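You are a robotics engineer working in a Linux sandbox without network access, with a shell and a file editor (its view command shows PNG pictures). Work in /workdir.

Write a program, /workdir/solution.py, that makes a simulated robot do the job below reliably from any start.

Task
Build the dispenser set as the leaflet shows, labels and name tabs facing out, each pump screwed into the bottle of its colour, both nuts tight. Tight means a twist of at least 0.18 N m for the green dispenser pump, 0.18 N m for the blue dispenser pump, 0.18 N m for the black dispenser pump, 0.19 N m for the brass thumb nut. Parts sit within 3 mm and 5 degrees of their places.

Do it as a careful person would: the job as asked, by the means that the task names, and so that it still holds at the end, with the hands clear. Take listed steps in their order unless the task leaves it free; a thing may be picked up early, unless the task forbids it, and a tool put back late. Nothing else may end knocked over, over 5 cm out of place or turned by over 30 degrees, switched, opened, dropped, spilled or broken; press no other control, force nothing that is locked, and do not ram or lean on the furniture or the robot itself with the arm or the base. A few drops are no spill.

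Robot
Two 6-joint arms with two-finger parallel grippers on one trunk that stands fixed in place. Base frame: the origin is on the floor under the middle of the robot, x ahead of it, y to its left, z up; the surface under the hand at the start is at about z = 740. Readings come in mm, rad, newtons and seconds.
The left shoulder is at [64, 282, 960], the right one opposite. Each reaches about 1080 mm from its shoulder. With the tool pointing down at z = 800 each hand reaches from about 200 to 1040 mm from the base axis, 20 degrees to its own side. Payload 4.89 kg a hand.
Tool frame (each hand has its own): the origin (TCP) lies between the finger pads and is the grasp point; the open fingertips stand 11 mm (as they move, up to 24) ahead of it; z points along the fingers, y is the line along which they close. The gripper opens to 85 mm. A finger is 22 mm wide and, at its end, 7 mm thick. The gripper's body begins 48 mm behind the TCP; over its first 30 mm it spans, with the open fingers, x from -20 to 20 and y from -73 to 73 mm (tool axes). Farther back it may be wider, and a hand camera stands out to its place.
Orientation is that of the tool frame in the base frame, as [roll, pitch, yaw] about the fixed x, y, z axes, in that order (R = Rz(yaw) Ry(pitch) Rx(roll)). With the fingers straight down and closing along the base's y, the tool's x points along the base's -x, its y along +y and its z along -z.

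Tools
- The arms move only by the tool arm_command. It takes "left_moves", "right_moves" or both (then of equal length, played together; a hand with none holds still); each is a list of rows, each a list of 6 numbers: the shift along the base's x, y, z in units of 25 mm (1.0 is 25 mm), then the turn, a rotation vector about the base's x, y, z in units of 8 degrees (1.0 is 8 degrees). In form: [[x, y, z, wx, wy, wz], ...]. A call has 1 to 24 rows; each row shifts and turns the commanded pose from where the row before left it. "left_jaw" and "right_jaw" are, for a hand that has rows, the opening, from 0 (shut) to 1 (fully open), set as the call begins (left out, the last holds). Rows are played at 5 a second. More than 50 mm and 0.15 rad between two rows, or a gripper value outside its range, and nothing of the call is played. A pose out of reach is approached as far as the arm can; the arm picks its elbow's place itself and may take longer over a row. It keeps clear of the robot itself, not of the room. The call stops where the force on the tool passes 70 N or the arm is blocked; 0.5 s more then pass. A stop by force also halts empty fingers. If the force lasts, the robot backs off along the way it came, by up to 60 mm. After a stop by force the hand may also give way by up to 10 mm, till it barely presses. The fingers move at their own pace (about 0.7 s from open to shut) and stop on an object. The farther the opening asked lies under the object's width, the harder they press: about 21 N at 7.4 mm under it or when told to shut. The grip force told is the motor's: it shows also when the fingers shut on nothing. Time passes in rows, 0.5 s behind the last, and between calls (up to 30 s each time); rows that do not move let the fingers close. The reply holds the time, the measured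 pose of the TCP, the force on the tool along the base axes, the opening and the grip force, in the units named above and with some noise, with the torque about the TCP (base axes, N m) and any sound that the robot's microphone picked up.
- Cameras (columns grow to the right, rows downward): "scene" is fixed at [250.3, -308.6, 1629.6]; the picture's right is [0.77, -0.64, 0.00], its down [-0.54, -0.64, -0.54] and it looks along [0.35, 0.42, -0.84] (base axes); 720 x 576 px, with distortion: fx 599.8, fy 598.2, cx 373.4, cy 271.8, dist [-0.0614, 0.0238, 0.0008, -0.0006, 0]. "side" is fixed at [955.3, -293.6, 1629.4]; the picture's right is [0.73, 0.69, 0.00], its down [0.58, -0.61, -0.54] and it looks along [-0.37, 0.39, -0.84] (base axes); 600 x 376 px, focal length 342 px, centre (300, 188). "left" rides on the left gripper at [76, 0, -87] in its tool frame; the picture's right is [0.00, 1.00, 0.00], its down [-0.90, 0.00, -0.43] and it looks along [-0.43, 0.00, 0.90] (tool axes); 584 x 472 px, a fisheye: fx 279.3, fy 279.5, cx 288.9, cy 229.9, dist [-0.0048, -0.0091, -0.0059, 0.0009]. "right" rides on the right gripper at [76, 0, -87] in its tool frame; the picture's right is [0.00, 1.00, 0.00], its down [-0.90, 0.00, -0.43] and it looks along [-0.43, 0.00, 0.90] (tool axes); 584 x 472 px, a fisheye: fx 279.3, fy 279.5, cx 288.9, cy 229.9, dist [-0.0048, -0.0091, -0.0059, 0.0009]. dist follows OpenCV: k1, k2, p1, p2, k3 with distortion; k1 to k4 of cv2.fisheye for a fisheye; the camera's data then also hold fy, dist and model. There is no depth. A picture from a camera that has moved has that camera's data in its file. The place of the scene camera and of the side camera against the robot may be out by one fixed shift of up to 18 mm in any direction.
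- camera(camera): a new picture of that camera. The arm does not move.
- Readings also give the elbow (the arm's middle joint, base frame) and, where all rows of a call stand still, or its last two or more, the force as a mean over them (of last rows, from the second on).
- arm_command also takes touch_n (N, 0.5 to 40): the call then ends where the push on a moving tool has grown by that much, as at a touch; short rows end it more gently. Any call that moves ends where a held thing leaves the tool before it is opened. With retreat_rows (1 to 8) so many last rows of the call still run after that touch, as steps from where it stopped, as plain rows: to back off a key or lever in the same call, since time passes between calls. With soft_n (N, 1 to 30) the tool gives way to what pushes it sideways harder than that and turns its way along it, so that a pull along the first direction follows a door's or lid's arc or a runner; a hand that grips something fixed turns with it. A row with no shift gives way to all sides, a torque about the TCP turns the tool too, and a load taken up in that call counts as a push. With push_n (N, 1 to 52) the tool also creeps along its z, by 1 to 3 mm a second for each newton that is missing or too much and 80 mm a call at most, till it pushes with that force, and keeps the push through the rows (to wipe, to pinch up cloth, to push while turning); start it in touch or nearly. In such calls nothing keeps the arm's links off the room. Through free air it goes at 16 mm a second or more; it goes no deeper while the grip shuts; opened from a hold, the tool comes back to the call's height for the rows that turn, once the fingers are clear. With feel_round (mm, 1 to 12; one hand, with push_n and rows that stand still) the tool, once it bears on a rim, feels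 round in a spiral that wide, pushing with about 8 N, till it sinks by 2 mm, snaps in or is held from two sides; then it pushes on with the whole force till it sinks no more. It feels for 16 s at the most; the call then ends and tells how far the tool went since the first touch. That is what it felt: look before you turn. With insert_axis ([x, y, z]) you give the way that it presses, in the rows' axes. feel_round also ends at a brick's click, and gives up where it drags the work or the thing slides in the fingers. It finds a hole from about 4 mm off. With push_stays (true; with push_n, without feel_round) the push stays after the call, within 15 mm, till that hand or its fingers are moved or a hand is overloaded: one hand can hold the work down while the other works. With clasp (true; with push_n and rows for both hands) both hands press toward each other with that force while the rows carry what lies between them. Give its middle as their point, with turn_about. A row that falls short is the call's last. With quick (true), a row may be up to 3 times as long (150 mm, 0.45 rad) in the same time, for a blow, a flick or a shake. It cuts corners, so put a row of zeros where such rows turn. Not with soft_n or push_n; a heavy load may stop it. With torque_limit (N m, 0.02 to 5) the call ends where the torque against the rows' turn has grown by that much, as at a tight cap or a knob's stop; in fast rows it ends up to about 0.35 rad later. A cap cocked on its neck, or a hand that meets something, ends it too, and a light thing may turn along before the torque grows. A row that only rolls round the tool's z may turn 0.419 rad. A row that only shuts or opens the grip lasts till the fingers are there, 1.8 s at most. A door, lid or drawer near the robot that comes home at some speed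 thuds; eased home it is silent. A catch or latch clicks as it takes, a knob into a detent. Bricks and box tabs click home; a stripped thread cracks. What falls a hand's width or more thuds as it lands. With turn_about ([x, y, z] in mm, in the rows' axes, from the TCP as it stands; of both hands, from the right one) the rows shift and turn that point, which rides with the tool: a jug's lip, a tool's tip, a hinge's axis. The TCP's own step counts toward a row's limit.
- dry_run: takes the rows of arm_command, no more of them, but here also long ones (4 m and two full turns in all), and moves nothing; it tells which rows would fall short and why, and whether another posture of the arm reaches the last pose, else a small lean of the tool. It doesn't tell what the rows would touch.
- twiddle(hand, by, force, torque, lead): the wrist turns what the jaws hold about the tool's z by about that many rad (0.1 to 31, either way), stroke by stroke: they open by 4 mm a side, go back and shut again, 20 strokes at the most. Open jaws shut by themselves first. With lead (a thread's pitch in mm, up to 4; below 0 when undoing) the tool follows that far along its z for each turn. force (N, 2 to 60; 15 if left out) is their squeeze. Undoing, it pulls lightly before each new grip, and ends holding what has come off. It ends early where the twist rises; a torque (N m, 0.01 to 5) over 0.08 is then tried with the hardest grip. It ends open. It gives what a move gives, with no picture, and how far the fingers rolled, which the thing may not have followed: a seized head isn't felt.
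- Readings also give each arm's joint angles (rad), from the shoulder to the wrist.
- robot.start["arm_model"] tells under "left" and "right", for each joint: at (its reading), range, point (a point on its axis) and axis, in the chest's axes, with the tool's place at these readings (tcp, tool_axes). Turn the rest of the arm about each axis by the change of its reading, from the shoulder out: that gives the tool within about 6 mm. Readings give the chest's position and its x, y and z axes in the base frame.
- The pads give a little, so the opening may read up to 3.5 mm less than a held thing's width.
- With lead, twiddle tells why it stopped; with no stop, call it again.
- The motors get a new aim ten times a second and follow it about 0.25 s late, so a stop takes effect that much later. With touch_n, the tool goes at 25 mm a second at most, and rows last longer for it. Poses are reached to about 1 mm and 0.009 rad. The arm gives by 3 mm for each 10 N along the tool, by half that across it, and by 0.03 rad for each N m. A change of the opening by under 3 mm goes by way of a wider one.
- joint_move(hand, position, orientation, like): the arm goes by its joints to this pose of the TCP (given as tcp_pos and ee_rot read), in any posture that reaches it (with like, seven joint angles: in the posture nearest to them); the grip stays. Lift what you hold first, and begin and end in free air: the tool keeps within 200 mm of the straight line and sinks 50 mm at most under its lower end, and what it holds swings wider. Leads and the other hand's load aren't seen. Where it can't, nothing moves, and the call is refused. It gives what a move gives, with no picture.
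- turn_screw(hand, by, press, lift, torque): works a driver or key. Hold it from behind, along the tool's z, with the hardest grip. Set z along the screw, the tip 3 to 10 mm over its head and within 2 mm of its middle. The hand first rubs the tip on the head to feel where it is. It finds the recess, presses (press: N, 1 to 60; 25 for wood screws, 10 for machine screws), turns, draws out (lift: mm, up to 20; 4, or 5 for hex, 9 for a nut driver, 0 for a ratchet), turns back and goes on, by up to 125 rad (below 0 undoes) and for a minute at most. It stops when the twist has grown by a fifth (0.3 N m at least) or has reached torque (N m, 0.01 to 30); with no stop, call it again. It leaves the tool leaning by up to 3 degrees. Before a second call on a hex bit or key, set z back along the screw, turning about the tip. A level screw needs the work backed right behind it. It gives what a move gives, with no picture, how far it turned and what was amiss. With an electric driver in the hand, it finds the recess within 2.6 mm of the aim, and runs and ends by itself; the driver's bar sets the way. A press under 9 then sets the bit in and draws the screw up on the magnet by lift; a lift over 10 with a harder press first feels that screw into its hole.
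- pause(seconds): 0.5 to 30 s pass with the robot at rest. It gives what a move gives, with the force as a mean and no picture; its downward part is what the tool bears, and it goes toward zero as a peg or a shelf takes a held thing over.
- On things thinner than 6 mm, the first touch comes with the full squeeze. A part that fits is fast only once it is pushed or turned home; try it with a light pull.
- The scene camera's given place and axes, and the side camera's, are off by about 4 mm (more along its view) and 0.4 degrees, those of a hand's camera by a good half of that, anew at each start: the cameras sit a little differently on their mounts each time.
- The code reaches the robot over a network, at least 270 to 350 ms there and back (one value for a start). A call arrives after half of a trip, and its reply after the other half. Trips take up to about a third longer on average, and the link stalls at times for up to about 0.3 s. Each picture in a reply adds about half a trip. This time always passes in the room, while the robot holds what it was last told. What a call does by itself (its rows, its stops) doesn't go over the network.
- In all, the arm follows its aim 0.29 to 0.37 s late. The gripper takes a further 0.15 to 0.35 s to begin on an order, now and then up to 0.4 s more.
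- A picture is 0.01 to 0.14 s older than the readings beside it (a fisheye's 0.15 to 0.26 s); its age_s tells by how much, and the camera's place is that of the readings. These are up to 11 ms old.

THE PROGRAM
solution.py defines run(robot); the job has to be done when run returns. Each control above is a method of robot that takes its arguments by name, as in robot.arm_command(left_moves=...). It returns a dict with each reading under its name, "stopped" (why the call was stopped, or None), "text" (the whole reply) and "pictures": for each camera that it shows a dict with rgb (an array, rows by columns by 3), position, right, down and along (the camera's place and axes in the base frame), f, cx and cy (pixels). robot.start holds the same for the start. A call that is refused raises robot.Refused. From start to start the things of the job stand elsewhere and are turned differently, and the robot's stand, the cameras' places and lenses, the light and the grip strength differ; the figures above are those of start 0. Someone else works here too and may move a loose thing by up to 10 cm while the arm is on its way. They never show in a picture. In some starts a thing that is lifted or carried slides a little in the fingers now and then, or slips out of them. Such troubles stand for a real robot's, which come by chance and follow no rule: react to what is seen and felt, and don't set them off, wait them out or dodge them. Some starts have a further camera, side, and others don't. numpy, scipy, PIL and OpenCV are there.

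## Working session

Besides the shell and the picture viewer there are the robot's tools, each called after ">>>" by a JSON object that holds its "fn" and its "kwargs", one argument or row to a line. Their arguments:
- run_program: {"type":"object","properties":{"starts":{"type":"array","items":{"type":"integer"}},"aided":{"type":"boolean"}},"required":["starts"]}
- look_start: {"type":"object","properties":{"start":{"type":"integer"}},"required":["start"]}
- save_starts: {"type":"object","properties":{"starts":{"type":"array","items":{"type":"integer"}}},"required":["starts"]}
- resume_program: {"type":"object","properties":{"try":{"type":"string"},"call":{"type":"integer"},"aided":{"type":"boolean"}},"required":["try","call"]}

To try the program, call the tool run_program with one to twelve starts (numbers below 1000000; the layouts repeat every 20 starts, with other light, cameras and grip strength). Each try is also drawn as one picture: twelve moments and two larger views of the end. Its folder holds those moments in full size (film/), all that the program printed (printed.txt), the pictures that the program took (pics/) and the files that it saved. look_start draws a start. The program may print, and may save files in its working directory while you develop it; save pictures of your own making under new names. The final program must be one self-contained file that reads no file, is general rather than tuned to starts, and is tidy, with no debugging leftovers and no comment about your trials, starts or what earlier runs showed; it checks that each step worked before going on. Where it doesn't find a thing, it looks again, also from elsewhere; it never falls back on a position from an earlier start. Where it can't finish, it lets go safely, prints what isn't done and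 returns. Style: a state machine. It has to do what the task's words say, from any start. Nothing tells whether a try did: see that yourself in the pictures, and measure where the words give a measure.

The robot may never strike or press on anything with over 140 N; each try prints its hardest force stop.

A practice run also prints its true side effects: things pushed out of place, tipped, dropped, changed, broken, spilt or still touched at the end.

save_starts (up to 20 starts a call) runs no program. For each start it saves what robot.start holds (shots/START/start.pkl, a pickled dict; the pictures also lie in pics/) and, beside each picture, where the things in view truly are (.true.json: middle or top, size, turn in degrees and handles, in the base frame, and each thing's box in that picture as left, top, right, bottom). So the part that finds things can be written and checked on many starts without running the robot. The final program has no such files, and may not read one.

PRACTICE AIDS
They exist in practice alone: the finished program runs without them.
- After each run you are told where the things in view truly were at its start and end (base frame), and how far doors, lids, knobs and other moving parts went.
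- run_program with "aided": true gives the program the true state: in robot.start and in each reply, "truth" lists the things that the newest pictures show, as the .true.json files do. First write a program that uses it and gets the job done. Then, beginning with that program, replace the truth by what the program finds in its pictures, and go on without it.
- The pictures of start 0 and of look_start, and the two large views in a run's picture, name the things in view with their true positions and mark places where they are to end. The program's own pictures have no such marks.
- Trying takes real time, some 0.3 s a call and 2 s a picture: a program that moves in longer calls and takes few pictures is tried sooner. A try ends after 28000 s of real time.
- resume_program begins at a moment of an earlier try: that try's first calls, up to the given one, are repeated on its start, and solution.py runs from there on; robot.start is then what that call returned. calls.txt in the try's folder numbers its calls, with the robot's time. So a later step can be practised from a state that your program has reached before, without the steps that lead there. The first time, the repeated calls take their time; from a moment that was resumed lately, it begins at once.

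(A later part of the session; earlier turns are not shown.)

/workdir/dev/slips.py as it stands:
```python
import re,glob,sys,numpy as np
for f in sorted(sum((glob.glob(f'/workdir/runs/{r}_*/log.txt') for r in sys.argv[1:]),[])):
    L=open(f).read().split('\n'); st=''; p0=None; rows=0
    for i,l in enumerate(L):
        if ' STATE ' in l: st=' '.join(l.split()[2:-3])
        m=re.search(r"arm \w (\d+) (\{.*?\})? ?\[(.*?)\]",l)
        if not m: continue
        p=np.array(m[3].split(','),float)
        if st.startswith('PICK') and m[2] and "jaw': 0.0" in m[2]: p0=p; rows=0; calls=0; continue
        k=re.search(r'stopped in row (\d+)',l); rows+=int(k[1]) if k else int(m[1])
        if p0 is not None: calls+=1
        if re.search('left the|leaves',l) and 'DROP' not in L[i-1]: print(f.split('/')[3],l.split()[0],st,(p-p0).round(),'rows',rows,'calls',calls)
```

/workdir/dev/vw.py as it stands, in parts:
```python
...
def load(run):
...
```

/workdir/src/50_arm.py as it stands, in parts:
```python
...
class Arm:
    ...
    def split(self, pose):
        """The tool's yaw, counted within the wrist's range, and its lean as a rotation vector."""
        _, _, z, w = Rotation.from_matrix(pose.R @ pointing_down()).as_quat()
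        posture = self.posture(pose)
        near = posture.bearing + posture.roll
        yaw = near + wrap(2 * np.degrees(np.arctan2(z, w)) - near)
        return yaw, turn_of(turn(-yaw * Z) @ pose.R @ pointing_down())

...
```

```bash
cd /workdir; ls runs/018_start509 | head; ls runs/018_start509/pics | wc -l; ls runs/018_start509/pics | head -5; sed -n 1,5p runs/018_start509/calls.txt | cut -c1-400; grep -n . runs/018_start509/calls.txt | sed -n 150,215p | cut -c1-220
```

```text
calls.txt
film
film.png
pics
printed.txt
solution.py
180
000_left.json
000_left.png
000_right.json
000_right.png
000_scene.json
1 1.2 s pause
2 1.6 s camera
3 3.2 s pause
4 3.5 s camera
5 11.5 s arm_command
150:150 351.8 s camera
151:151 359.6 s arm_command
152:152 361.0 s pause
153:153 361.3 s camera
154:154 363.0 s arm_command
155:155 364.2 s arm_command
156:156 367.8 s arm_command
157:157 369.4 s arm_command
158:158 371.6 s arm_command
159:159 373.6 s arm_command
160:160 379.6 s arm_command
161:161 380.8 s arm_command
162:162 382.2 s pause
163:163 382.5 s camera
164:164 385.3 s arm_command
165:165 386.9 s arm_command
166:166 390.1 s arm_command
167:167 392.1 s arm_command
168:168 393.9 s arm_command
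169:169 395.9 s arm_command
170:170 401.0 s arm_command
171:171 406.1 s arm_command
172:172 407.5 s pause
173:173 407.9 s camera
174:174 411.7 s arm_command
175:175 413.1 s pause
176:176 413.4 s camera
177:177 414.9 s arm_command
178:178 418.3 s arm_command
179:179 419.6 s pause
180:180 420.0 s camera
181:181 429.6 s arm_command
182:182 431.0 s arm_command
183:183 432.4 s pause
184:184 432.7 s camera
185:185 437.0 s arm_command
186:186 438.3 s pause
187:187 438.6 s camera
188:188 443.1 s arm_command
189:189 444.4 s pause
190:190 444.9 s camera
191:191 454.9 s arm_command
192:192 456.8 s arm_command
193:193 462.1 s arm_command
194:194 467.8 s arm_command
195:195 469.1 s pause
196:196 469.5 s camera
197:197 473.8 s arm_command
198:198 475.1 s pause
199:199 475.5 s camera
200:200 479.9 s arm_command
201:201 481.3 s pause
202:202 481.8 s camera
203:203 492.1 s arm_command
204:204 494.1 s arm_command
205:205 499.4 s arm_command
206:206 505.0 s arm_command
207:207 506.4 s pause
208:208 506.8 s camera
209:209 511.0 s arm_command
210:210 512.4 s pause
211:211 512.7 s camera
212:212 517.2 s arm_command
213:213 518.6 s pause
214:214 518.9 s camera
215:215 528.9 s arm_command
```

View /workdir/runs/018_start509/film.png

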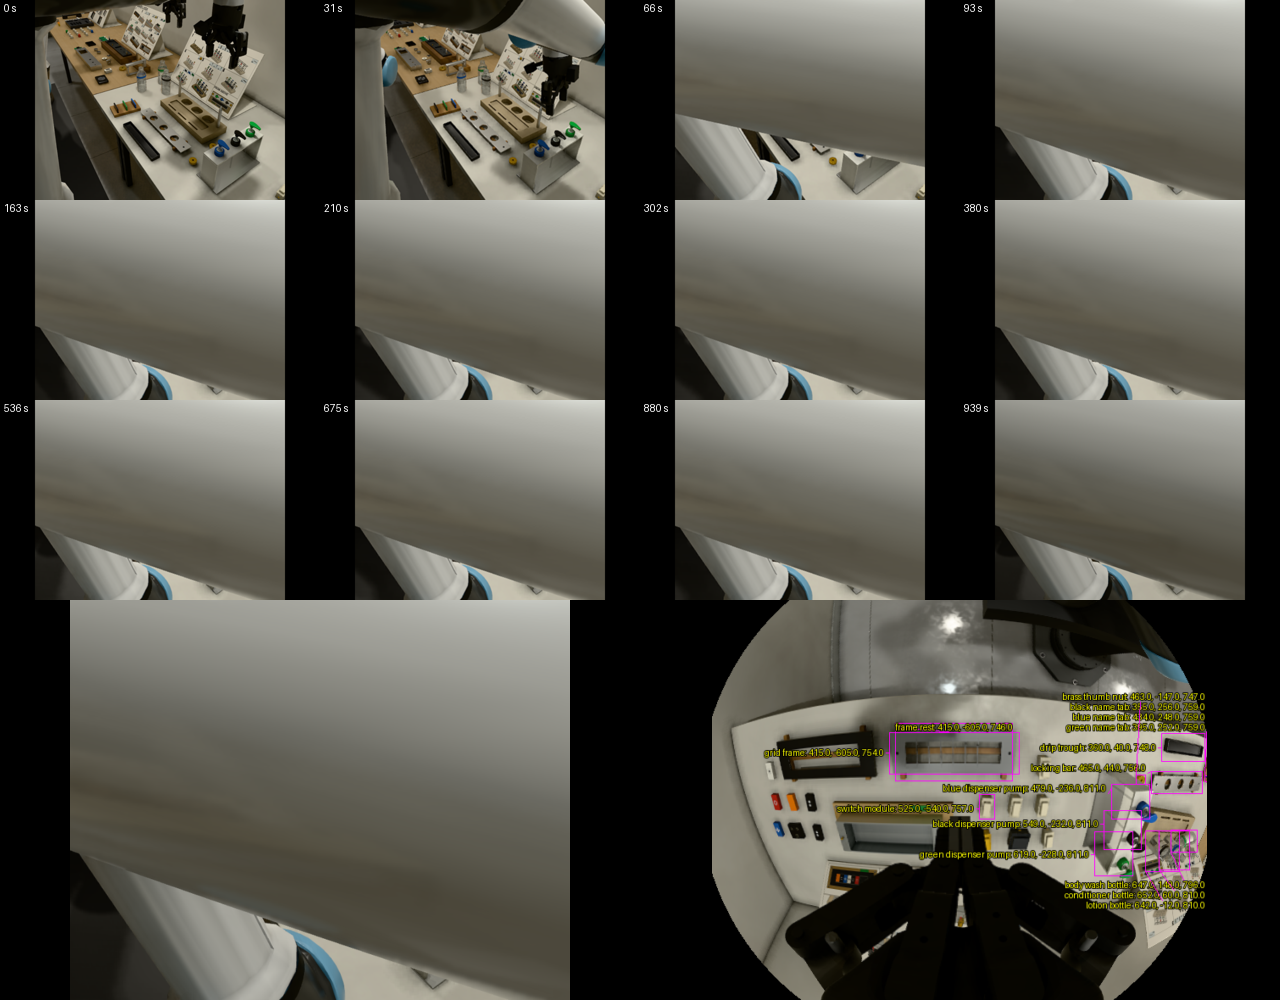

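View /workdir/runs/018_start507/film.png

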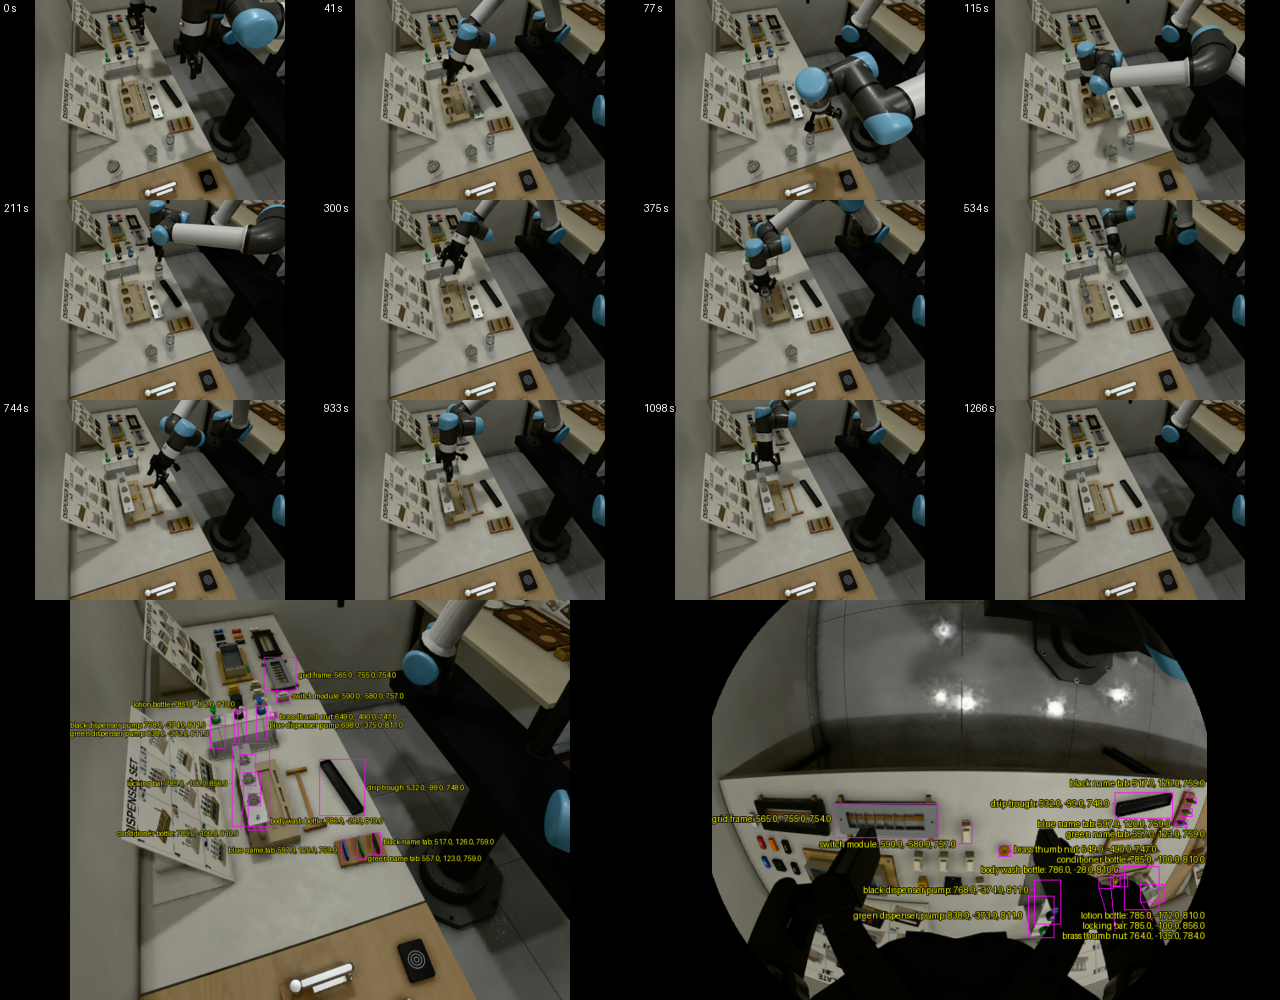

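```bash
cd /workdir && cat > dev/pl.py <<'E'
import sys,json,glob,numpy as np
d=glob.glob(f'/workdir/runs/{sys.argv[1]}_start{sys.argv[2]}')[0]
a,b=int(sys.argv[3]),int(sys.argv[4])
for f in sorted(glob.glob(d+'/pics/*.json'),key=lambda f:int(f.split('/')[-1].split('_')[0])):
    n=f.split('/')[-1][:-5]
    if 'true' in n or not a<=int(n.split('_')[0])<=b: continue
    j=json.load(open(f)); print(n,np.round(j['position']),np.round(j['along'],2))
E
python3 dev/pl.py 018 509 20 60; awk '$4=="camera"{n++; printf "%d:%s ", n, $1}' runs/018_start509/calls.txt; cat runs/018_start509/pics/030_left.json
```

```text
022_right [ 528. -117. 1055.] [ 0.19 -0.54 -0.82]
026_right [ 527.   45. 1042.] [ 0.47 -0.34 -0.81]
029_right [495.  51. 959.] [ 0.77 -0.01 -0.64]
034_right [564. 126. 907.] [ 0.11 -0.42 -0.9 ]
038_right [509.  51. 906.] [ 0.43 -0.   -0.9 ]
042_right [564. -22. 907.] [ 0.11  0.42 -0.9 ]
049_left [ 341.  353. 1034.] [ 0.79 -0.   -0.61]
053_left [ 517.  430. 1040.] [-0.55 -0.55 -0.63]
058_left [ 389.  150. 1034.] [ 0.21  0.76 -0.61]
1:2 2:4 3:8 4:11 5:14 6:18 7:21 8:24 9:27 10:30 11:33 12:38 13:41 14:45 15:48 16:51 17:54 18:57 19:60 20:63 21:67 22:70 23:73 24:76 25:87 26:97 27:100 28:103 29:107 30:110 31:113 32:116 33:125 34:134 35:137 36:140 37:144 38:147 39:150 40:153 41:163 42:173 43:176 44:180 45:184 46:187 47:190 48:196 49:199 50:202 51:208 52:211 53:214 54:220 55:223 56:226 57:232 58:235 59:238 60:244 61:247 62:250 63:256 64:259 65:262 66:268 67:271 68:274 69:280 70:283 71:286 72:292 73:295 74:298 75:304 76:307 77:310 78:316 79:319 80:322 81:328 82:331 83:334 84:340 85:343 86:346 cat: runs/018_start509/pics/030_left.json: No such file or directory
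```

```bash
cd /workdir && python3 dev/pl.py 018 509 150 260; cat runs/018_start509/pics/049_left.json; cat > dev/mont.py <<'E'
import sys,glob,cv2,numpy as np
cols=int(sys.argv[1]); d=glob.glob(f'/workdir/runs/{sys.argv[2]}_start{sys.argv[3]}')[0]
ims=[]
for n in sys.argv[4:]:
    f=[f for f in glob.glob(f'{d}/pics/{int(n):03d}_*.png')][0]; im=cv2.resize(cv2.imread(f),(584,472)); cv2.putText(im,f.split('/')[-1],(5,20),0,.6,(0,255,255),2); ims.append(im)
while len(ims)%cols: ims.append(ims[0]*0)
cv2.imwrite('/workdir/v/a.png',np.vstack([np.hstack(ims[i:i+cols]) for i in range(0,len(ims),cols)]))
E
```

```text
154_left [634. -24. 980.] [ 0.    0.43 -0.9 ]
165_left [492. 132. 930.] [ 0.79 -0.45 -0.42]
168_left [472.  51. 930.] [ 0.91 -0.   -0.42]
171_left [493. -32. 931.] [ 0.79  0.46 -0.41]
176_left [662. 498. 977.] [-0.   -0.77 -0.64]
179_left [533. 370. 977.] [ 0.77  0.   -0.64]
182_left [662. 242. 977.] [ 0.    0.77 -0.64]
186_left [ 584.  372. 1001.] [ 0.43 -0.01 -0.9 ]
197_left [635. 197. 978.] [-0.01 -0.43 -0.9 ]
208_left [ 590.  295. 1001.] [ 0.24 -0.67 -0.7 ]
211_left [ 479.  140. 1003.] [ 0.71 -0.   -0.7 ]
215_left [ 613.   47. 1037.] [ 0.17  0.48 -0.86]
220_left [650. 212. 977.] [-0.   -0.58 -0.81]
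223_left [565. 128. 978.] [ 0.58 -0.   -0.82]
226_left [649.  96. 992.] [-0.    0.35 -0.94]
233_left [650. 214. 977.] [ 0.   -0.58 -0.82]
236_left [565. 129. 978.] [ 0.58 -0.   -0.82]
240_left [649.  93. 992.] [ 0.    0.35 -0.93]
247_left [651. 213. 977.] [ 0.   -0.58 -0.81]
250_left [564. 127. 977.] [ 0.58  0.   -0.81]
253_left [649.  94. 993.] [-0.    0.35 -0.94]
260_left [649. 212. 978.] [ 0.   -0.58 -0.81]
{"position": [341.0, 352.9, 1033.6], "right": [0.0051, 1.0, 0.0021], "down": [0.6104, -0.0048, 0.7921], "along": [0.7921, -0.0028, -0.6104], "f": 279.3, "cx": 288.9, "cy": 229.9, "fy": 279.5, "dist": [-0.0048, -0.0091, -0.0059, 0.0009], "model": "fisheye", "age_s": 0.17}
```

```bash
cd /workdir && python3 dev/mont.py 3 018 509 154 186 197 208 211 223
```

```text
(no output)
```

View /workdir/v/a.png

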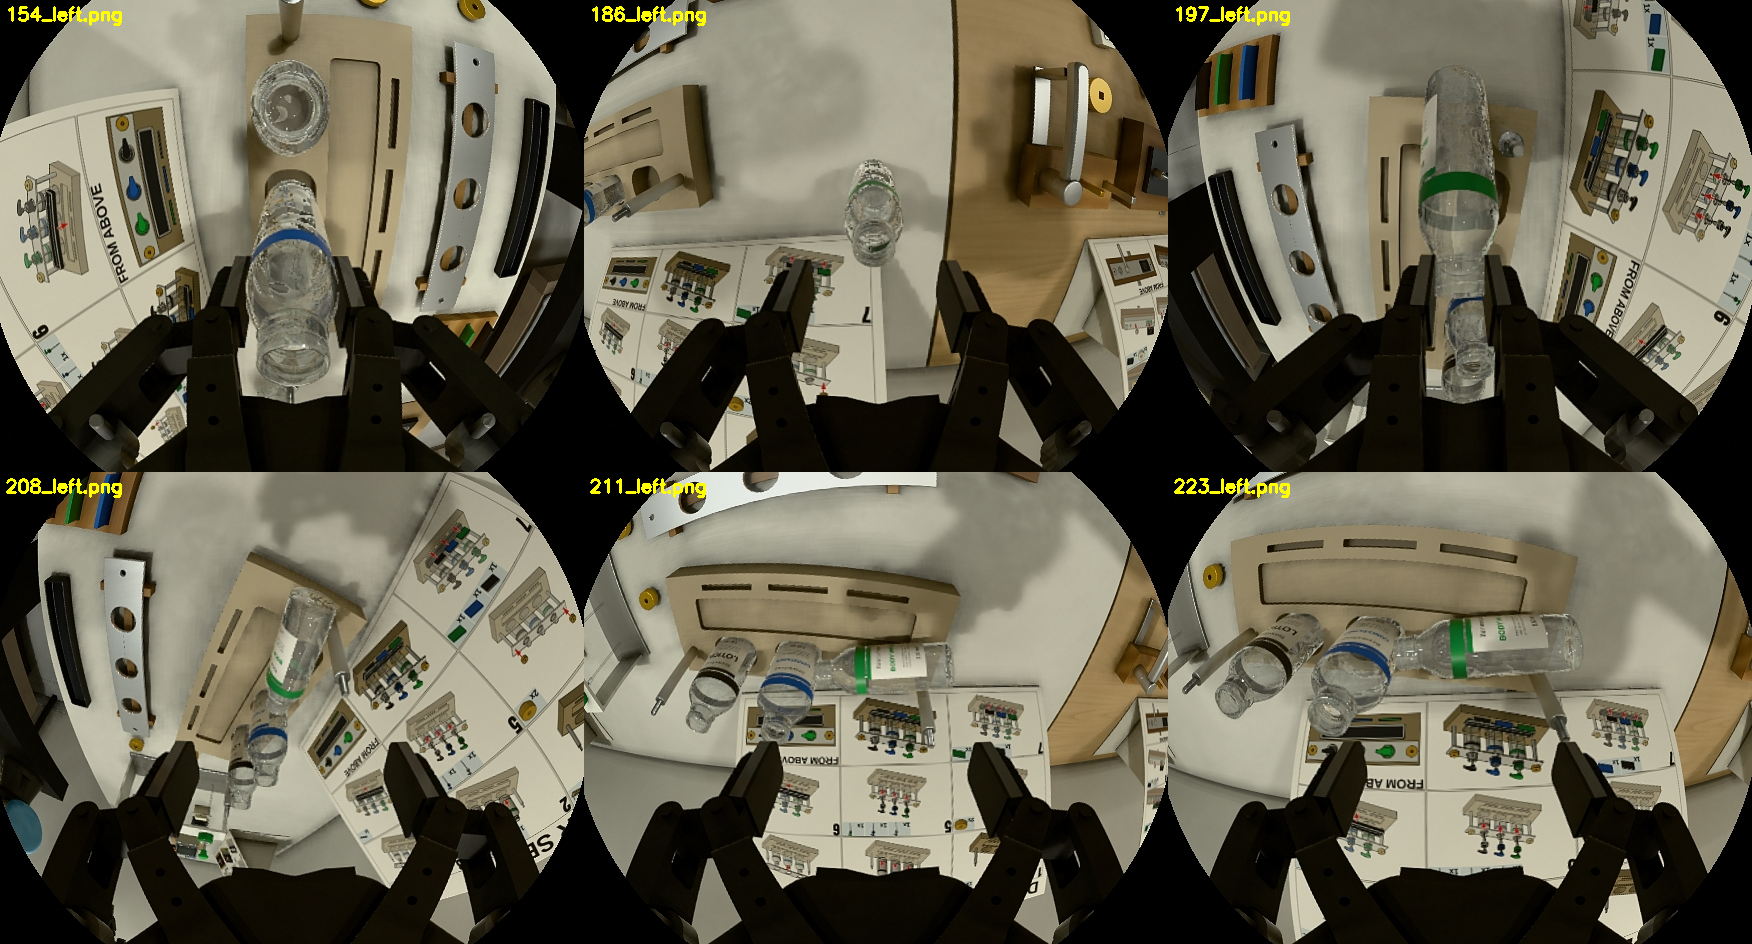

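```bash
cd /workdir && cat > dev/pl.py <<'E'
import sys,json,glob,numpy as np
d=glob.glob(f'/workdir/runs/{sys.argv[1]}_start{sys.argv[2]}')[0]
a,b=int(sys.argv[3]),int(sys.argv[4])
fs=[f for f in sorted(glob.glob(d+'/pics/*.json'),key=lambda f:int(f.split('/')[-1].split('_')[0])) if 'true' not in f and '/000_' not in f]
k=0; t0=0
for l in open(d+'/calls.txt'):
    n,t,_,what=l.split()[:4]; s=''
    if what=='camera':
        j=json.load(open(fs[k])); s=f"{fs[k].split('/')[-1][:-5]} {np.round(j['position'])} {np.round(j['along'],2)}"; k+=1
    if a<=int(n)<=b and what!='pause': print(f'{n}:{float(t)-t0:.1f}',s,end='\n' if s else '')
    t0=float(t)
E
python3 dev/pl.py 018 509 120 200; echo; python3 dev/pl.py 018 508 70 420 | cut -c1-200
```

```text
120:1.6 121:2.1 122:2.2 123:6.0 125:0.3 154_left [634. -24. 980.] [ 0.    0.43 -0.9 ]
126:1.7 127:1.6 128:1.9 129:6.1 130:2.0 131:2.4 132:5.1 134:0.4 165_left [492. 132. 930.] [ 0.79 -0.45 -0.42]
135:2.7 137:0.4 168_left [472.  51. 930.] [ 0.91 -0.   -0.42]
138:2.8 140:0.3 171_left [493. -32. 931.] [ 0.79  0.46 -0.41]
141:1.8 142:5.0 144:0.3 176_left [662. 498. 977.] [-0.   -0.77 -0.64]
145:4.5 147:0.4 179_left [533. 370. 977.] [ 0.77  0.   -0.64]
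148:4.2 150:0.3 182_left [662. 242. 977.] [ 0.    0.77 -0.64]
151:7.8 153:0.3 186_left [ 584.  372. 1001.] [ 0.43 -0.01 -0.9 ]
154:1.7 155:1.2 156:3.6 157:1.6 158:2.2 159:2.0 160:6.0 161:1.2 163:0.3 197_left [635. 197. 978.] [-0.01 -0.43 -0.9 ]
164:2.8 165:1.6 166:3.2 167:2.0 168:1.8 169:2.0 170:5.1 171:5.1 173:0.4 208_left [ 590.  295. 1001.] [ 0.24 -0.67 -0.7 ]
174:3.8 176:0.3 211_left [ 479.  140. 1003.] [ 0.71 -0.   -0.7 ]
177:1.5 178:3.4 180:0.4 215_left [ 613.   47. 1037.] [ 0.17  0.48 -0.86]
181:9.6 182:1.4 184:0.3 220_left [650. 212. 977.] [-0.   -0.58 -0.81]
185:4.3 187:0.3 223_left [565. 128. 978.] [ 0.58 -0.   -0.82]
188:4.5 190:0.5 226_left [649.  96. 992.] [-0.    0.35 -0.94]
191:10.0 192:1.9 193:5.3 194:5.7 196:0.4 233_left [650. 214. 977.] [ 0.   -0.58 -0.82]
197:4.3 199:0.4 236_left [565. 129. 978.] [ 0.58 -0.   -0.82]
200:4.4 
70:4.3 72:0.3 092_left [698. -30. 976.] [-0.    0.77 -0.64]
73:10.1 74:6.0 75:1.4 77:0.4 098_right [ 622.  111. 1001.] [ 0.42 -0.07 -0.91]
78:1.6 79:1.3 80:3.8 81:1.6 82:2.2 83:2.1 84:3.9 86:0.4 109_right [783. -95. 979.] [-0.01 -0.43 -0.9 ]
87:1.7 88:1.7 89:1.7 90:1.6 91:1.6 92:1.7 93:2.2 94:19.1 95:2.4 96:2.5 97:3.7 99:0.3 124_right [644. -89. 928.] [ 0.78 -0.45 -0.43]
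100:2.9 102:0.4 128_right [ 622. -172.  930.] [ 0.91  0.   -0.42]
103:2.8 105:0.4 131_right [ 644. -252.  929.] [ 0.79  0.45 -0.42]
106:5.9 107:5.3 109:0.4 136_left [792. 413. 976.] [ 0.   -0.77 -0.63]
110:4.4 112:0.4 139_left [664. 284. 978.] [ 0.77 -0.   -0.64]
113:4.6 115:0.4 142_left [792. 155. 977.] [ 0.    0.77 -0.63]
116:9.5 117:1.2 119:0.3 147_left [765. 357. 999.] [ 0.15 -0.41 -0.9 ]
120:1.7 121:1.3 122:3.9 123:1.6 124:2.1 125:2.0 126:6.0 127:1.4 129:0.3 159_left [786. -23. 982.] [-0.   -0.43 -0.9 ]
130:1.8 131:1.6 132:3.4 133:2.7 134:2.2 135:2.0 136:6.0 137:1.5 138:6.1 139:1.3 141:0.5 172_left [ 730.   58. 1002.] [ 0.24 -0.67 -0.7 ]
142:3.9 144:0.4 175_left [ 620.  -99. 1002.] [ 0.71 -0.   -0.7 ]
145:2.8 147:0.4 179_left [ 652. -194. 1002.] [ 0.58  0.41 -0.7 ]
148:10.1 149:1.7 150:5.9 151:1.2 153:0.4 186_right [848. -19. 971.] [ 0.   -0.58 -0.82]
154:4.5 156:0.4 189_right [ 764. -104.  971.] [ 0.58 -0.   -0.81]
157:4.3 159:0.3 192_right [ 850. -187.  972.] [-0.    0.58 -0.81]
160:20.4 161:1.2 162:6.0 163:2.0 165:0.4 199_left [736. -47. 914.] [ 0.63 -0.33 -0.71]
166:1.9 167:2.9 168:1.7 169:2.2 170:2.3 171:6.2 172:3.5 174:0.4 209_left [ 539. -141.  886.] [-0.   -0.65 -0.76]
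175:3.9 176:2.0 177:2.3 178:2.2 179:3.4 181:0.4 217_left [642. -18. 930.] [ 0.79 -0.46 -0.42]
182:2.9 184:0.3 220_left [ 621. -100.  931.] [ 0.91 -0.   -0.41]
185:2.7 187:0.4 223_left [ 643. -182.  930.] [ 0.79  0.45 -0.42]
188:1.8 189:5.3 191:0.4 227_left [ 541. -170.  941.] [ 0.   -0.58 -0.81]
192:4.3 194:0.3 231_left [ 456. -256.  940.] [ 0.58 -0.01 -0.82]
195:4.5 197:0.4 234_left [ 540. -341.  940.] [-0.    0.58 -0.82]
198:15.4 199:2.1 200:5.9 201:1.2 203:0.4 241_right [ 542. -256.  930.] [-0.01  0.33 -0.94]
204:1.7 205:2.6 206:1.7 207:1.7 208:1.6 209:2.9 210:2.3 211:5.9 213:0.4 251_right [ 430. -190.  873.] [ 0.94 -0.   -0.33]
214:3.8 215:2.1 216:2.6 217:1.5 218:4.0 220:0.4 259_right [554. -61. 977.] [-0.   -0.77 -0.64]
221:4.5 223:0.4 262_right [ 427. -188.  977.] [ 0.77 -0.   -0.64]
224:4.3 226:0.3 265_right [ 554. -317.  977.] [ 0.    0.77 -0.63]
227:6.2 229:0.3 269_right [ 556. -265. 1001.] [-0.01  0.43 -0.9 ]
230:1.6 231:1.3 232:3.8 233:1.7 234:2.2 235:2.1 236:3.5 238:0.4 278_right [ 785. -175.  978.] [-0.    0.43 -0.9 ]
239:1.8 240:1.6 241:3.7 242:1.8 243:2.5 244:5.1 246:0.4 287_right [642. -18. 930.] [ 0.79 -0.45 -0.42]
247:2.8 249:0.4 290_right [623. -99. 930.] [ 0.91 -0.01 -0.42]
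250:2.9 252:0.4 293_right [ 644. -183.  930.] [ 0.78  0.46 -0.42]
253:6.1 254:5.8 256:0.3 297_left [808. 241. 977.] [-0.   -0.77 -0.63]
257:4.3 259:0.4 301_left [682. 112. 977.] [ 0.77 -0.   -0.64]
260:4.5 262:0.4 304_left [809. -15. 976.] [ 0.    0.77 -0.63]
263:9.3 264:1.9 266:0.4 308_left [ 812.  188. 1000.] [-0.02 -0.43 -0.9 ]
267:1.6 268:1.3 269:3.7 270:2.2 271:2.1 272:4.8 274:0.4 317_left [782.  47. 980.] [-0.01 -0.44 -0.9 ]
275:1.7 276:1.7 277:3.3 278:2.1 279:2.0 280:2.1 281:5.9 282:6.2 284:0.4 327_left [ 729.  121. 1000.] [ 0.25 -0.67 -0.7 ]
285:4.0 287:0.4 330_left [ 619.  -34. 1003.] [ 0.71 -0.   -0.7 ]
288:1.4 289:3.5 291:0.3 335_left [ 752. -127. 1036.] [ 0.17  0.48 -0.86]
292:10.1 293:1.4 295:0.4 339_left [804.  55. 972.] [-0.   -0.58 -0.81]
296:4.3 298:0.4 342_left [720. -28. 971.] [ 0.58 -0.   -0.81]
299:4.2 301:0.3 345_left [ 804. -113.  971.] [-0.    0.58 -0.81]
302:23.0 304:0.4 349_left [728.  27. 942.] [ 0.35 -0.25 -0.9 ]
305:1.9 306:2.6 307:1.7 308:2.0 309:2.3 310:6.1 311:2.4 313:0.4 358_left [ 540. -162.  907.] [ 0.   -0.43 -0.9 ]
314:3.7 315:2.2 316:2.3 317:2.1 318:3.6 320:0.4 365_left [644. -16. 931.] [ 0.78 -0.46 -0.42]
321:2.8 323:0.3 369_left [ 622. -100.  930.] [ 0.91 -0.   -0.42]
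324:2.7 326:0.4 372_left [ 643. -182.  931.] [ 0.79  0.45 -0.42]
327:1.9 328:5.2 330:0.4 376_left [ 541. -172.  941.] [-0.   -0.58 -0.81]
331:4.6 333:0.4 379_left [ 455. -257.  938.] [ 0.58 -0.   -0.82]
334:4.3 336:0.4 382_left [ 540. -340.  937.] [-0.    0.58 -0.81]
337:14.9 338:2.2 339:5.9 340:1.3 342:0.4 389_right [ 544. -256.  933.] [-0.01  0.33 -0.94]
343:1.9 344:2.7 345:1.7 346:2.1 347:2.2 348:5.9 350:0.4 397_right [ 432. -190.  874.] [ 0.94 -0.   -0.34]
351:3.7 352:2.1 353:2.6 354:1.5 355:4.1 357:0.4 404_right [556. -61. 977.] [ 0.   -0.78 -0.63]
358:4.2 360:0.4 408_right [ 429. -190.  978.] [ 0.77  0.   -0.64]
361:4.3 363:0.4 411_right [ 557. -318.  979.] [ 0.    0.77 -0.64]
364:9.3 365:6.1 366:1.6 368:0.5 416_left [ 553. -115.  998.] [ 0.02 -0.43 -0.9 ]
369:1.7 370:1.2 371:3.8 372:1.7 373:1.6 374:2.3 375:2.0 376:5.8 378:0.4 427_left [784.  49. 979.] [-0.   -0.43 -0.9 ]
379:1.7 380:1.6 381:1.6 382:1.7 383:1.7 384:1.7 385:3.4 386:1.8 387:2.5 388:3.7 390:0.3 439_left [642.  54. 929.] [ 0.79 -0.46 -0.41]
391:3.0 393:0.3 442_left [622. -29. 930.] [ 0.91  0.   -0.42]
394:2.7 396:0.3 445_left [ 643. -110.  930.] [ 0.79  0.45 -0.41]
397:6.4 398:1.2 399:6.0 400:1.2 402:0.4 451_right [ 640. -165.  888.] [-0.03  0.43 -0.9 ]
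403:1.8 404:2.0 405:1.6 406:1.6 407:1.7 408:2.6 409:2.1 410:3.8 412:0.4 462_right [ 784. -176. 1005.] [ 0.    0.43 -0.9 ]
413:2.4 414:1.6 415:1.7 416:1.6 417:1.7 418:1.6 419:1.6 420:3.1 
```

```bash
cd /workdir && python3 dev/mont.py 3 018 508 109 159 175 317 330 427
```

```text
(no output)
```

View /workdir/v/a.png

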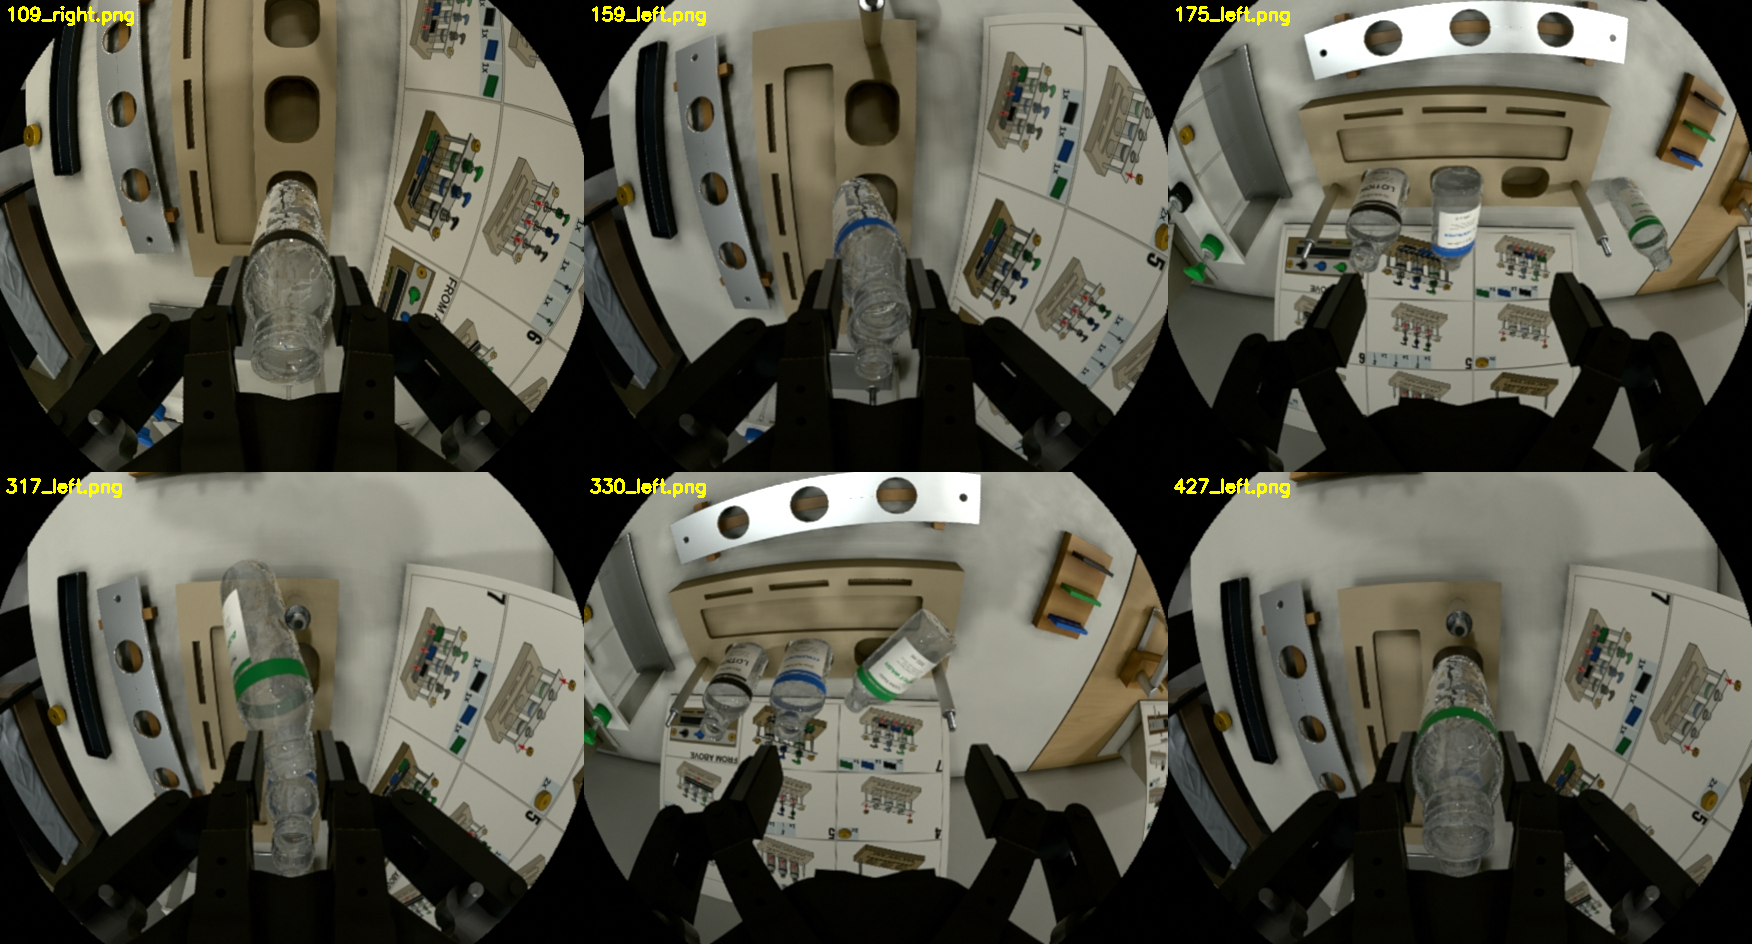

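```bash
cd /workdir && python3 dev/pl.py 018 507 290 375 | cut -c1-200; python3 dev/slips.py 012 013 014 015 016 017 2>&1 | tail -40
```

```text
290:1.6 291:2.7 292:6.4 293:2.0 294:1.9 295:1.5 296:5.1 298:0.4 342_right [ 705.  -19. 1020.] [ 0.5  -0.51 -0.7 ]
299:2.9 301:0.3 345_right [ 671. -100. 1020.] [ 0.71 -0.   -0.7 ]
302:2.9 304:0.3 348_right [ 704. -180. 1019.] [ 0.51  0.5  -0.7 ]
305:4.3 307:0.3 351_right [645. -18. 931.] [ 0.79 -0.46 -0.42]
308:2.8 310:0.4 354_right [621. -99. 930.] [ 0.91 -0.   -0.41]
311:2.6 313:0.4 357_right [ 644. -182.  931.] [ 0.79  0.46 -0.41]
314:3.0 315:4.3 317:0.3 362_right [ 681. -454.  885.] [ 0.4  -0.15 -0.9 ]
318:1.7 319:2.0 320:2.3 321:1.3 322:6.5 323:1.5 324:2.2 325:1.9 326:5.1 327:6.0 329:0.3 374_right [ 747.   69. 1035.] [ 0.18 -0.5  -0.84]
330:3.8 332:0.4 378_right [541. -32. 989.] [ 0.84 -0.   -0.54]
333:1.4 334:2.9 336:0.3 382_right [ 619. -247. 1018.] [ 0.51  0.67 -0.54]
337:9.1 339:0.4 385_right [745.  -7. 993.] [ 0.   -0.58 -0.81]
340:4.1 342:0.4 388_right [ 642. -109.  992.] [ 0.59 -0.01 -0.81]
343:4.1 345:0.4 391_right [ 743. -209.  992.] [ 0.    0.58 -0.82]
346:11.2 348:0.4 395_right [ 645. -124.  891.] [ 0.63  0.1  -0.77]
349:1.9 350:1.7 351:1.9 352:1.3 353:2.7 354:1.6 355:1.9 356:1.9 357:5.2 358:5.7 360:0.3 407_right [ 709.   -4. 1035.] [ 0.18 -0.51 -0.84]
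361:3.7 363:0.4 410_right [ 636. -106. 1034.] [ 0.54 -0.   -0.84]
364:3.8 366:0.4 413_right [ 708. -208. 1033.] [ 0.19  0.5  -0.84]
367:9.0 369:0.4 417_right [712.  -6. 975.] [ 0.29 -0.68 -0.68]
370:1.3 371:3.4 373:0.4 421_right [ 668. -136. 1000.] [ 0.58 -0.01 -0.82]
374:3.3 
012_start207 #81 PLACE black bottle [-191. -209.   48.] rows 19 calls 2
012_start207 #173 PLACE blue bottle [ 31. -70.  55.] rows 12 calls 2
012_start209 #1310 PLACE left nut [-0.  1. 32.] rows 5 calls 2
013_start224 #286 PICK black pump [  1.  -1. 126.] rows 13 calls 1
013_start230 #240 PLACE right nut [140. 117. 174.] rows 20 calls 2
013_start230 #541 PLACE drip trough [68. 16. 76.] rows 10 calls 2
013_start234 #230 PLACE left nut [  1.   0. 149.] rows 10 calls 2
013_start239 #250 PLACE right nut [ 45.  28. 174.] rows 15 calls 2
014_start305 #400 PLACE green pump [ 44. 231. 141.] rows 31 calls 2
014_start313 #311 PICK blue pump [ -1.   0. 122.] rows 13 calls 1
015_start209 #164 PLACE green bottle [-71.  -4.  55.] rows 12 calls 2
015_start209 #195 PLACE green bottle [-73. -95.  55.] rows 17 calls 2
015_start209 #231 PLACE locking bar [ 26.   0. 152.] rows 13 calls 2
017_start403 #301 PLACE green bottle [-68.  -3.  76.] rows 14 calls 2
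017_start403 #550 PLACE right nut [153.  88. 176.] rows 20 calls 2
017_start404 #307 PLACE left nut [ 31.  34. 175.] rows 15 calls 2
017_start412 #232 PLACE locking bar [ -0.   0. 142.] rows 13 calls 2
017_start412 #722 PICK black pump [-1. -0. 82.] rows 10 calls 1
```

```bash
cd /workdir && python3 dev/mont.py 3 018 507 378 388 395 410 417 421
```

```text
(no output)
```

View /workdir/v/a.png

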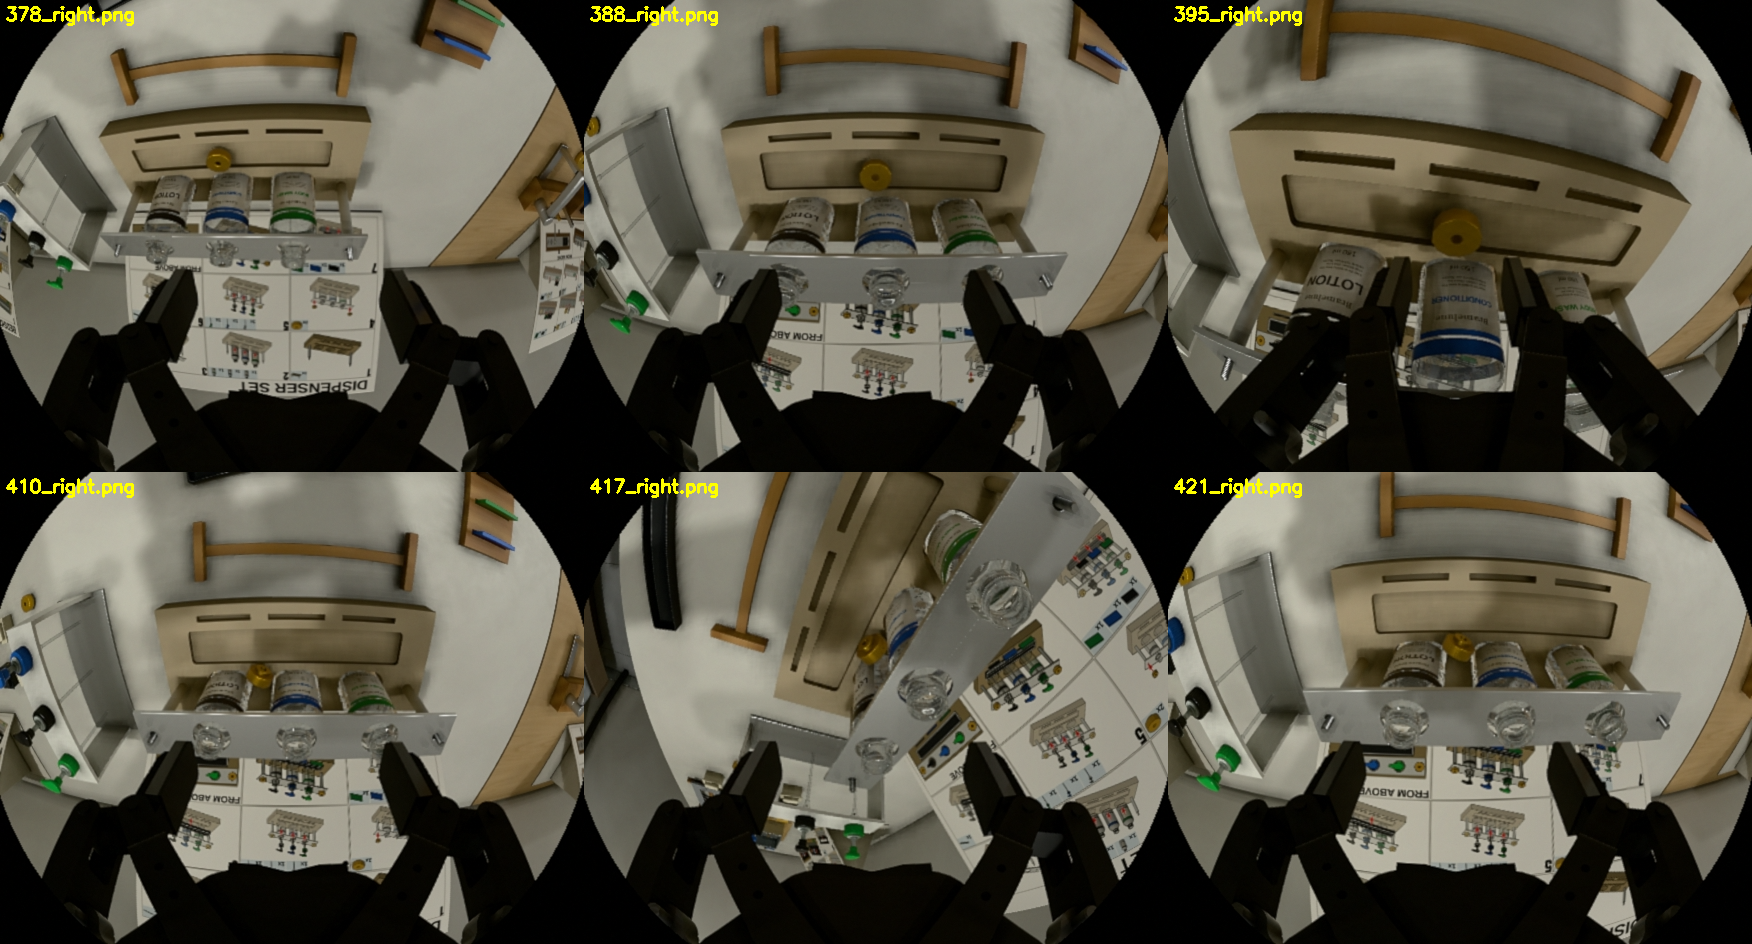

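```bash
cd /workdir && python3 dev/pl.py 018 500 610 830 | cut -c1-700
```

```text
610:1.9 611:2.3 612:2.5 613:3.7 614:1.5 615:2.1 616:1.6 617:5.5 618:2.4 619:1.7 620:1.6 621:1.5 622:1.5 623:1.5 624:1.5 625:1.5 626:1.5 627:2.5 628:1.7 629:2.3 630:1.1 631:2.7 633:0.3 690_left [ 704.  153. 1031.] [ 0.5 -0.5 -0.7]
634:3.0 636:0.3 693_left [ 670.   72. 1031.] [ 0.71 -0.   -0.7 ]
637:3.1 639:0.4 696_left [ 704.   -9. 1031.] [ 0.5  0.5 -0.7]
640:4.2 642:0.3 699_left [644. 155. 930.] [ 0.79 -0.45 -0.41]
643:2.6 645:0.3 702_left [620.  71. 930.] [ 0.91  0.   -0.42]
646:1.3 647:2.1 649:0.4 706_left [615. -27. 953.] [ 0.79  0.46 -0.41]
650:6.5 651:5.6 653:0.3 710_right [ 424. -102.  857.] [ 0.69  0.02 -0.72]
654:1.6 655:1.7 656:1.5 657:1.5 658:1.5 659:2.1 660:1.3 661:3.1 663:0.3 721_right [ 632. -108.  906.] [ 0.69  0.   -0.72]
664:2.6 665:1.5 666:1.5 667:1.5 668:1.9 669:1.3 670:1.5 671:1.5 672:1.5 673:1.5 674:1.5 675:1.5 676:1.8 677:1.3 678:1.5 679:1.5 680:1.5 681:1.5 682:1.5 683:1.5 684:1.9 685:1.3 686:1.5 687:1.5 688:1.5 689:1.5 690:1.5 691:1.5 692:1.9 693:1.3 694:1.5 695:1.5 696:1.5 697:1.5 698:1.5 699:1.5 700:1.6 701:1.3 702:1.5 703:1.5 704:1.5 705:1.5 706:1.5 707:1.5 708:1.7 709:1.3 710:1.5 711:1.5 712:1.5 713:1.5 714:1.5 715:1.5 716:1.7 717:1.3 718:1.5 719:1.5 720:1.5 721:1.5 722:1.5 723:1.5 724:1.8 725:1.3 726:1.5 727:1.8 728:1.3 729:1.5 730:1.5 731:1.5 732:1.5 733:1.5 734:1.5 735:1.6 736:1.3 737:1.6 738:1.5 739:1.5 740:1.5 741:1.5 742:1.5 743:1.3 744:1.3 745:1.5 746:1.5 747:1.5 748:1.5 749:1.5 750:1.5 751:
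757:3.5 758:1.5 759:1.3 760:2.2 761:2.5 763:0.3 823_right [613.  98. 954.] [ 0.79 -0.45 -0.41]
764:2.9 766:0.3 826_right [622.  -1. 929.] [ 0.91 -0.   -0.41]
767:1.3 768:2.1 770:0.4 830_right [615. -98. 954.] [ 0.78  0.46 -0.42]
771:5.7 773:0.3 833_right [526.  84. 928.] [-0.   -0.58 -0.81]
774:4.2 776:0.3 836_right [440.  -0. 928.] [ 0.58  0.   -0.81]
777:4.3 779:0.3 839_right [525. -84. 927.] [ 0.    0.58 -0.82]
780:10.8 781:1.1 782:5.5 784:0.3 844_left [419. 109. 860.] [ 0.69 -0.   -0.73]
785:1.7 786:1.7 787:1.5 788:2.1 789:1.3 790:3.3 792:0.3 852_left [634. 111. 908.] [ 0.69 -0.   -0.73]
793:2.4 794:1.5 795:1.5 796:2.0 797:1.3 798:1.5 799:1.5 800:1.5 801:1.5 802:1.5 803:1.5 804:1.7 805:1.3 806:2.0 807:3.3 808:1.5 809:1.3 810:2.0 811:2.7 813:0.3 874_left [638. 100. 972.] [ 0.51 -0.5  -0.7 ]
814:2.9 816:0.3 877_left [624.   3. 938.] [ 0.71 -0.   -0.7 ]
817:1.4 818:2.7 820:0.3 881_left [640. -96. 969.] [ 0.51  0.5  -0.7 ]
821:1.5 822:4.3 824:0.3 885_left [570. 302. 906.] [ 0.4  -0.17 -0.9 ]
825:1.8 826:2.1 827:1.5 828:2.4 829:1.3 830:4.2 
```

```bash
cd /workdir && python3 dev/mont.py 3 018 500 710 721 826 844 852 877; cat dev/rec.py; cat dev/rng; grep -l "trough does not go" runs/*/printed.txt; for f in runs/01[3-7]*/log.txt; do n=$(grep -c "PLACE drip trough" $f); echo -n "$(basename $(dirname $f)):$n "; done
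```

```text
import pickle,time
class Rec:
    """Development wrapper: logs calls, keeps pictures with readings and truth."""
    def __init__(s,r):
        s.r=r; s.start=r.start; s.Refused=r.Refused; s.last=r.start; s.shots=[]; s.tag=''; s.n=0; s.log=open('log.txt','w'); s.T={}
        s._truth(r.start)
    def _truth(s,o):
        ts=o.get('truth') or []
        for t in ts: s.T[t['name']]=t
        s.now=ts
    def note(s,*a): print(f'#{s.n}',*a,file=s.log,flush=True)
    def __getattr__(s,name):
        def f(**k):
            o=getattr(s.r,name)(**k); s.n+=1; s._truth(o)
            if name=='camera':
                P=dict(o['pictures'][k['camera']]); P.update(cam=k['camera'],tag=s.tag,n=s.n,truth=o.get('truth'),read={a:b for a,b in s.last.items() if a not in('pictures','text','arm_model','truth')})
                P.pop('rgb'); s.shots.append(P)
                with open('meta.pkl','ab') as fh: pickle.dump(P,fh)
                s.note('  shot',len(s.shots)-1,k['camera'],s.tag)
            elif 'time_s' in o:
                s.last=o
                hs=[h for h in('left','right') if h+'_moves' in k or k.get('hand')==h]
                extra={a:b for a,b in o.items() if not a.startswith(('left','right','chest','stopped')) and a not in('text','time_s','truth','pictures')}
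                for h in hs:
                    s.note('  ',name[:3],h[0],len(k.get(h+'_moves',[])),{a:(round(b,2) if isinstance(b,float) else b) for a,b in k.items() if 'moves' not in a} or '',o[h+'_tcp_pos'],o[h+'_ee_rot'],'w',o[h+'_width'],'g',o[h+'_grip_force'],'F',o.get(h+'_mean force',o[h+'_wrist_force']),'T',o[h+'_ft_torque'],(o['stopped'] or '')[:150],extra or '')
                if not hs and extra: s.note('  ',name,extra)
            return o
        return f
    def save(s): pass
#!/bin/bash
/workdir/dev/lg $1 $2 | awk -v a=$3 -v b=$4 '{n=substr($1,2)+0} n>=a && n<=b' | sed -E 's/arm //; s/ T \[[^]]*\]//; s/the torque grew.*//; s/BELIEF //; s/ yaw / /g; s/ tilt / t/g; s/ g ([0-9]+)\.[0-9]/ g\1/' | grep -v -E "STATE CHOOSE" | cut -c1-${5:-150}
runs/013_start223/printed.txt
runs/013_start230/printed.txt
runs/014_start310/printed.txt
runs/018_start500/printed.txt
013_start222:2 013_start223:16 013_start224:2 013_start225:2 013_start226:2 013_start228:2 013_start230:9 013_start231:2 013_start233:2 013_start234:2 013_start236:2 013_start239:0 014_start212:0 014_start300:2 014_start301:4 014_start302:2 014_start303:2 014_start304:2 014_start305:2 014_start307:2 014_start309:2 014_start310:8 014_start311:2 014_start313:2 015_start103:0 015_start110:0 015_start209:0 015_start300:0 015_start302:0 015_start311:0 017_start400:3 017_start401:3 017_start403:3 017_start404:2 017_start407:2 017_start409:0 017_start412:3 017_start414:2 
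```

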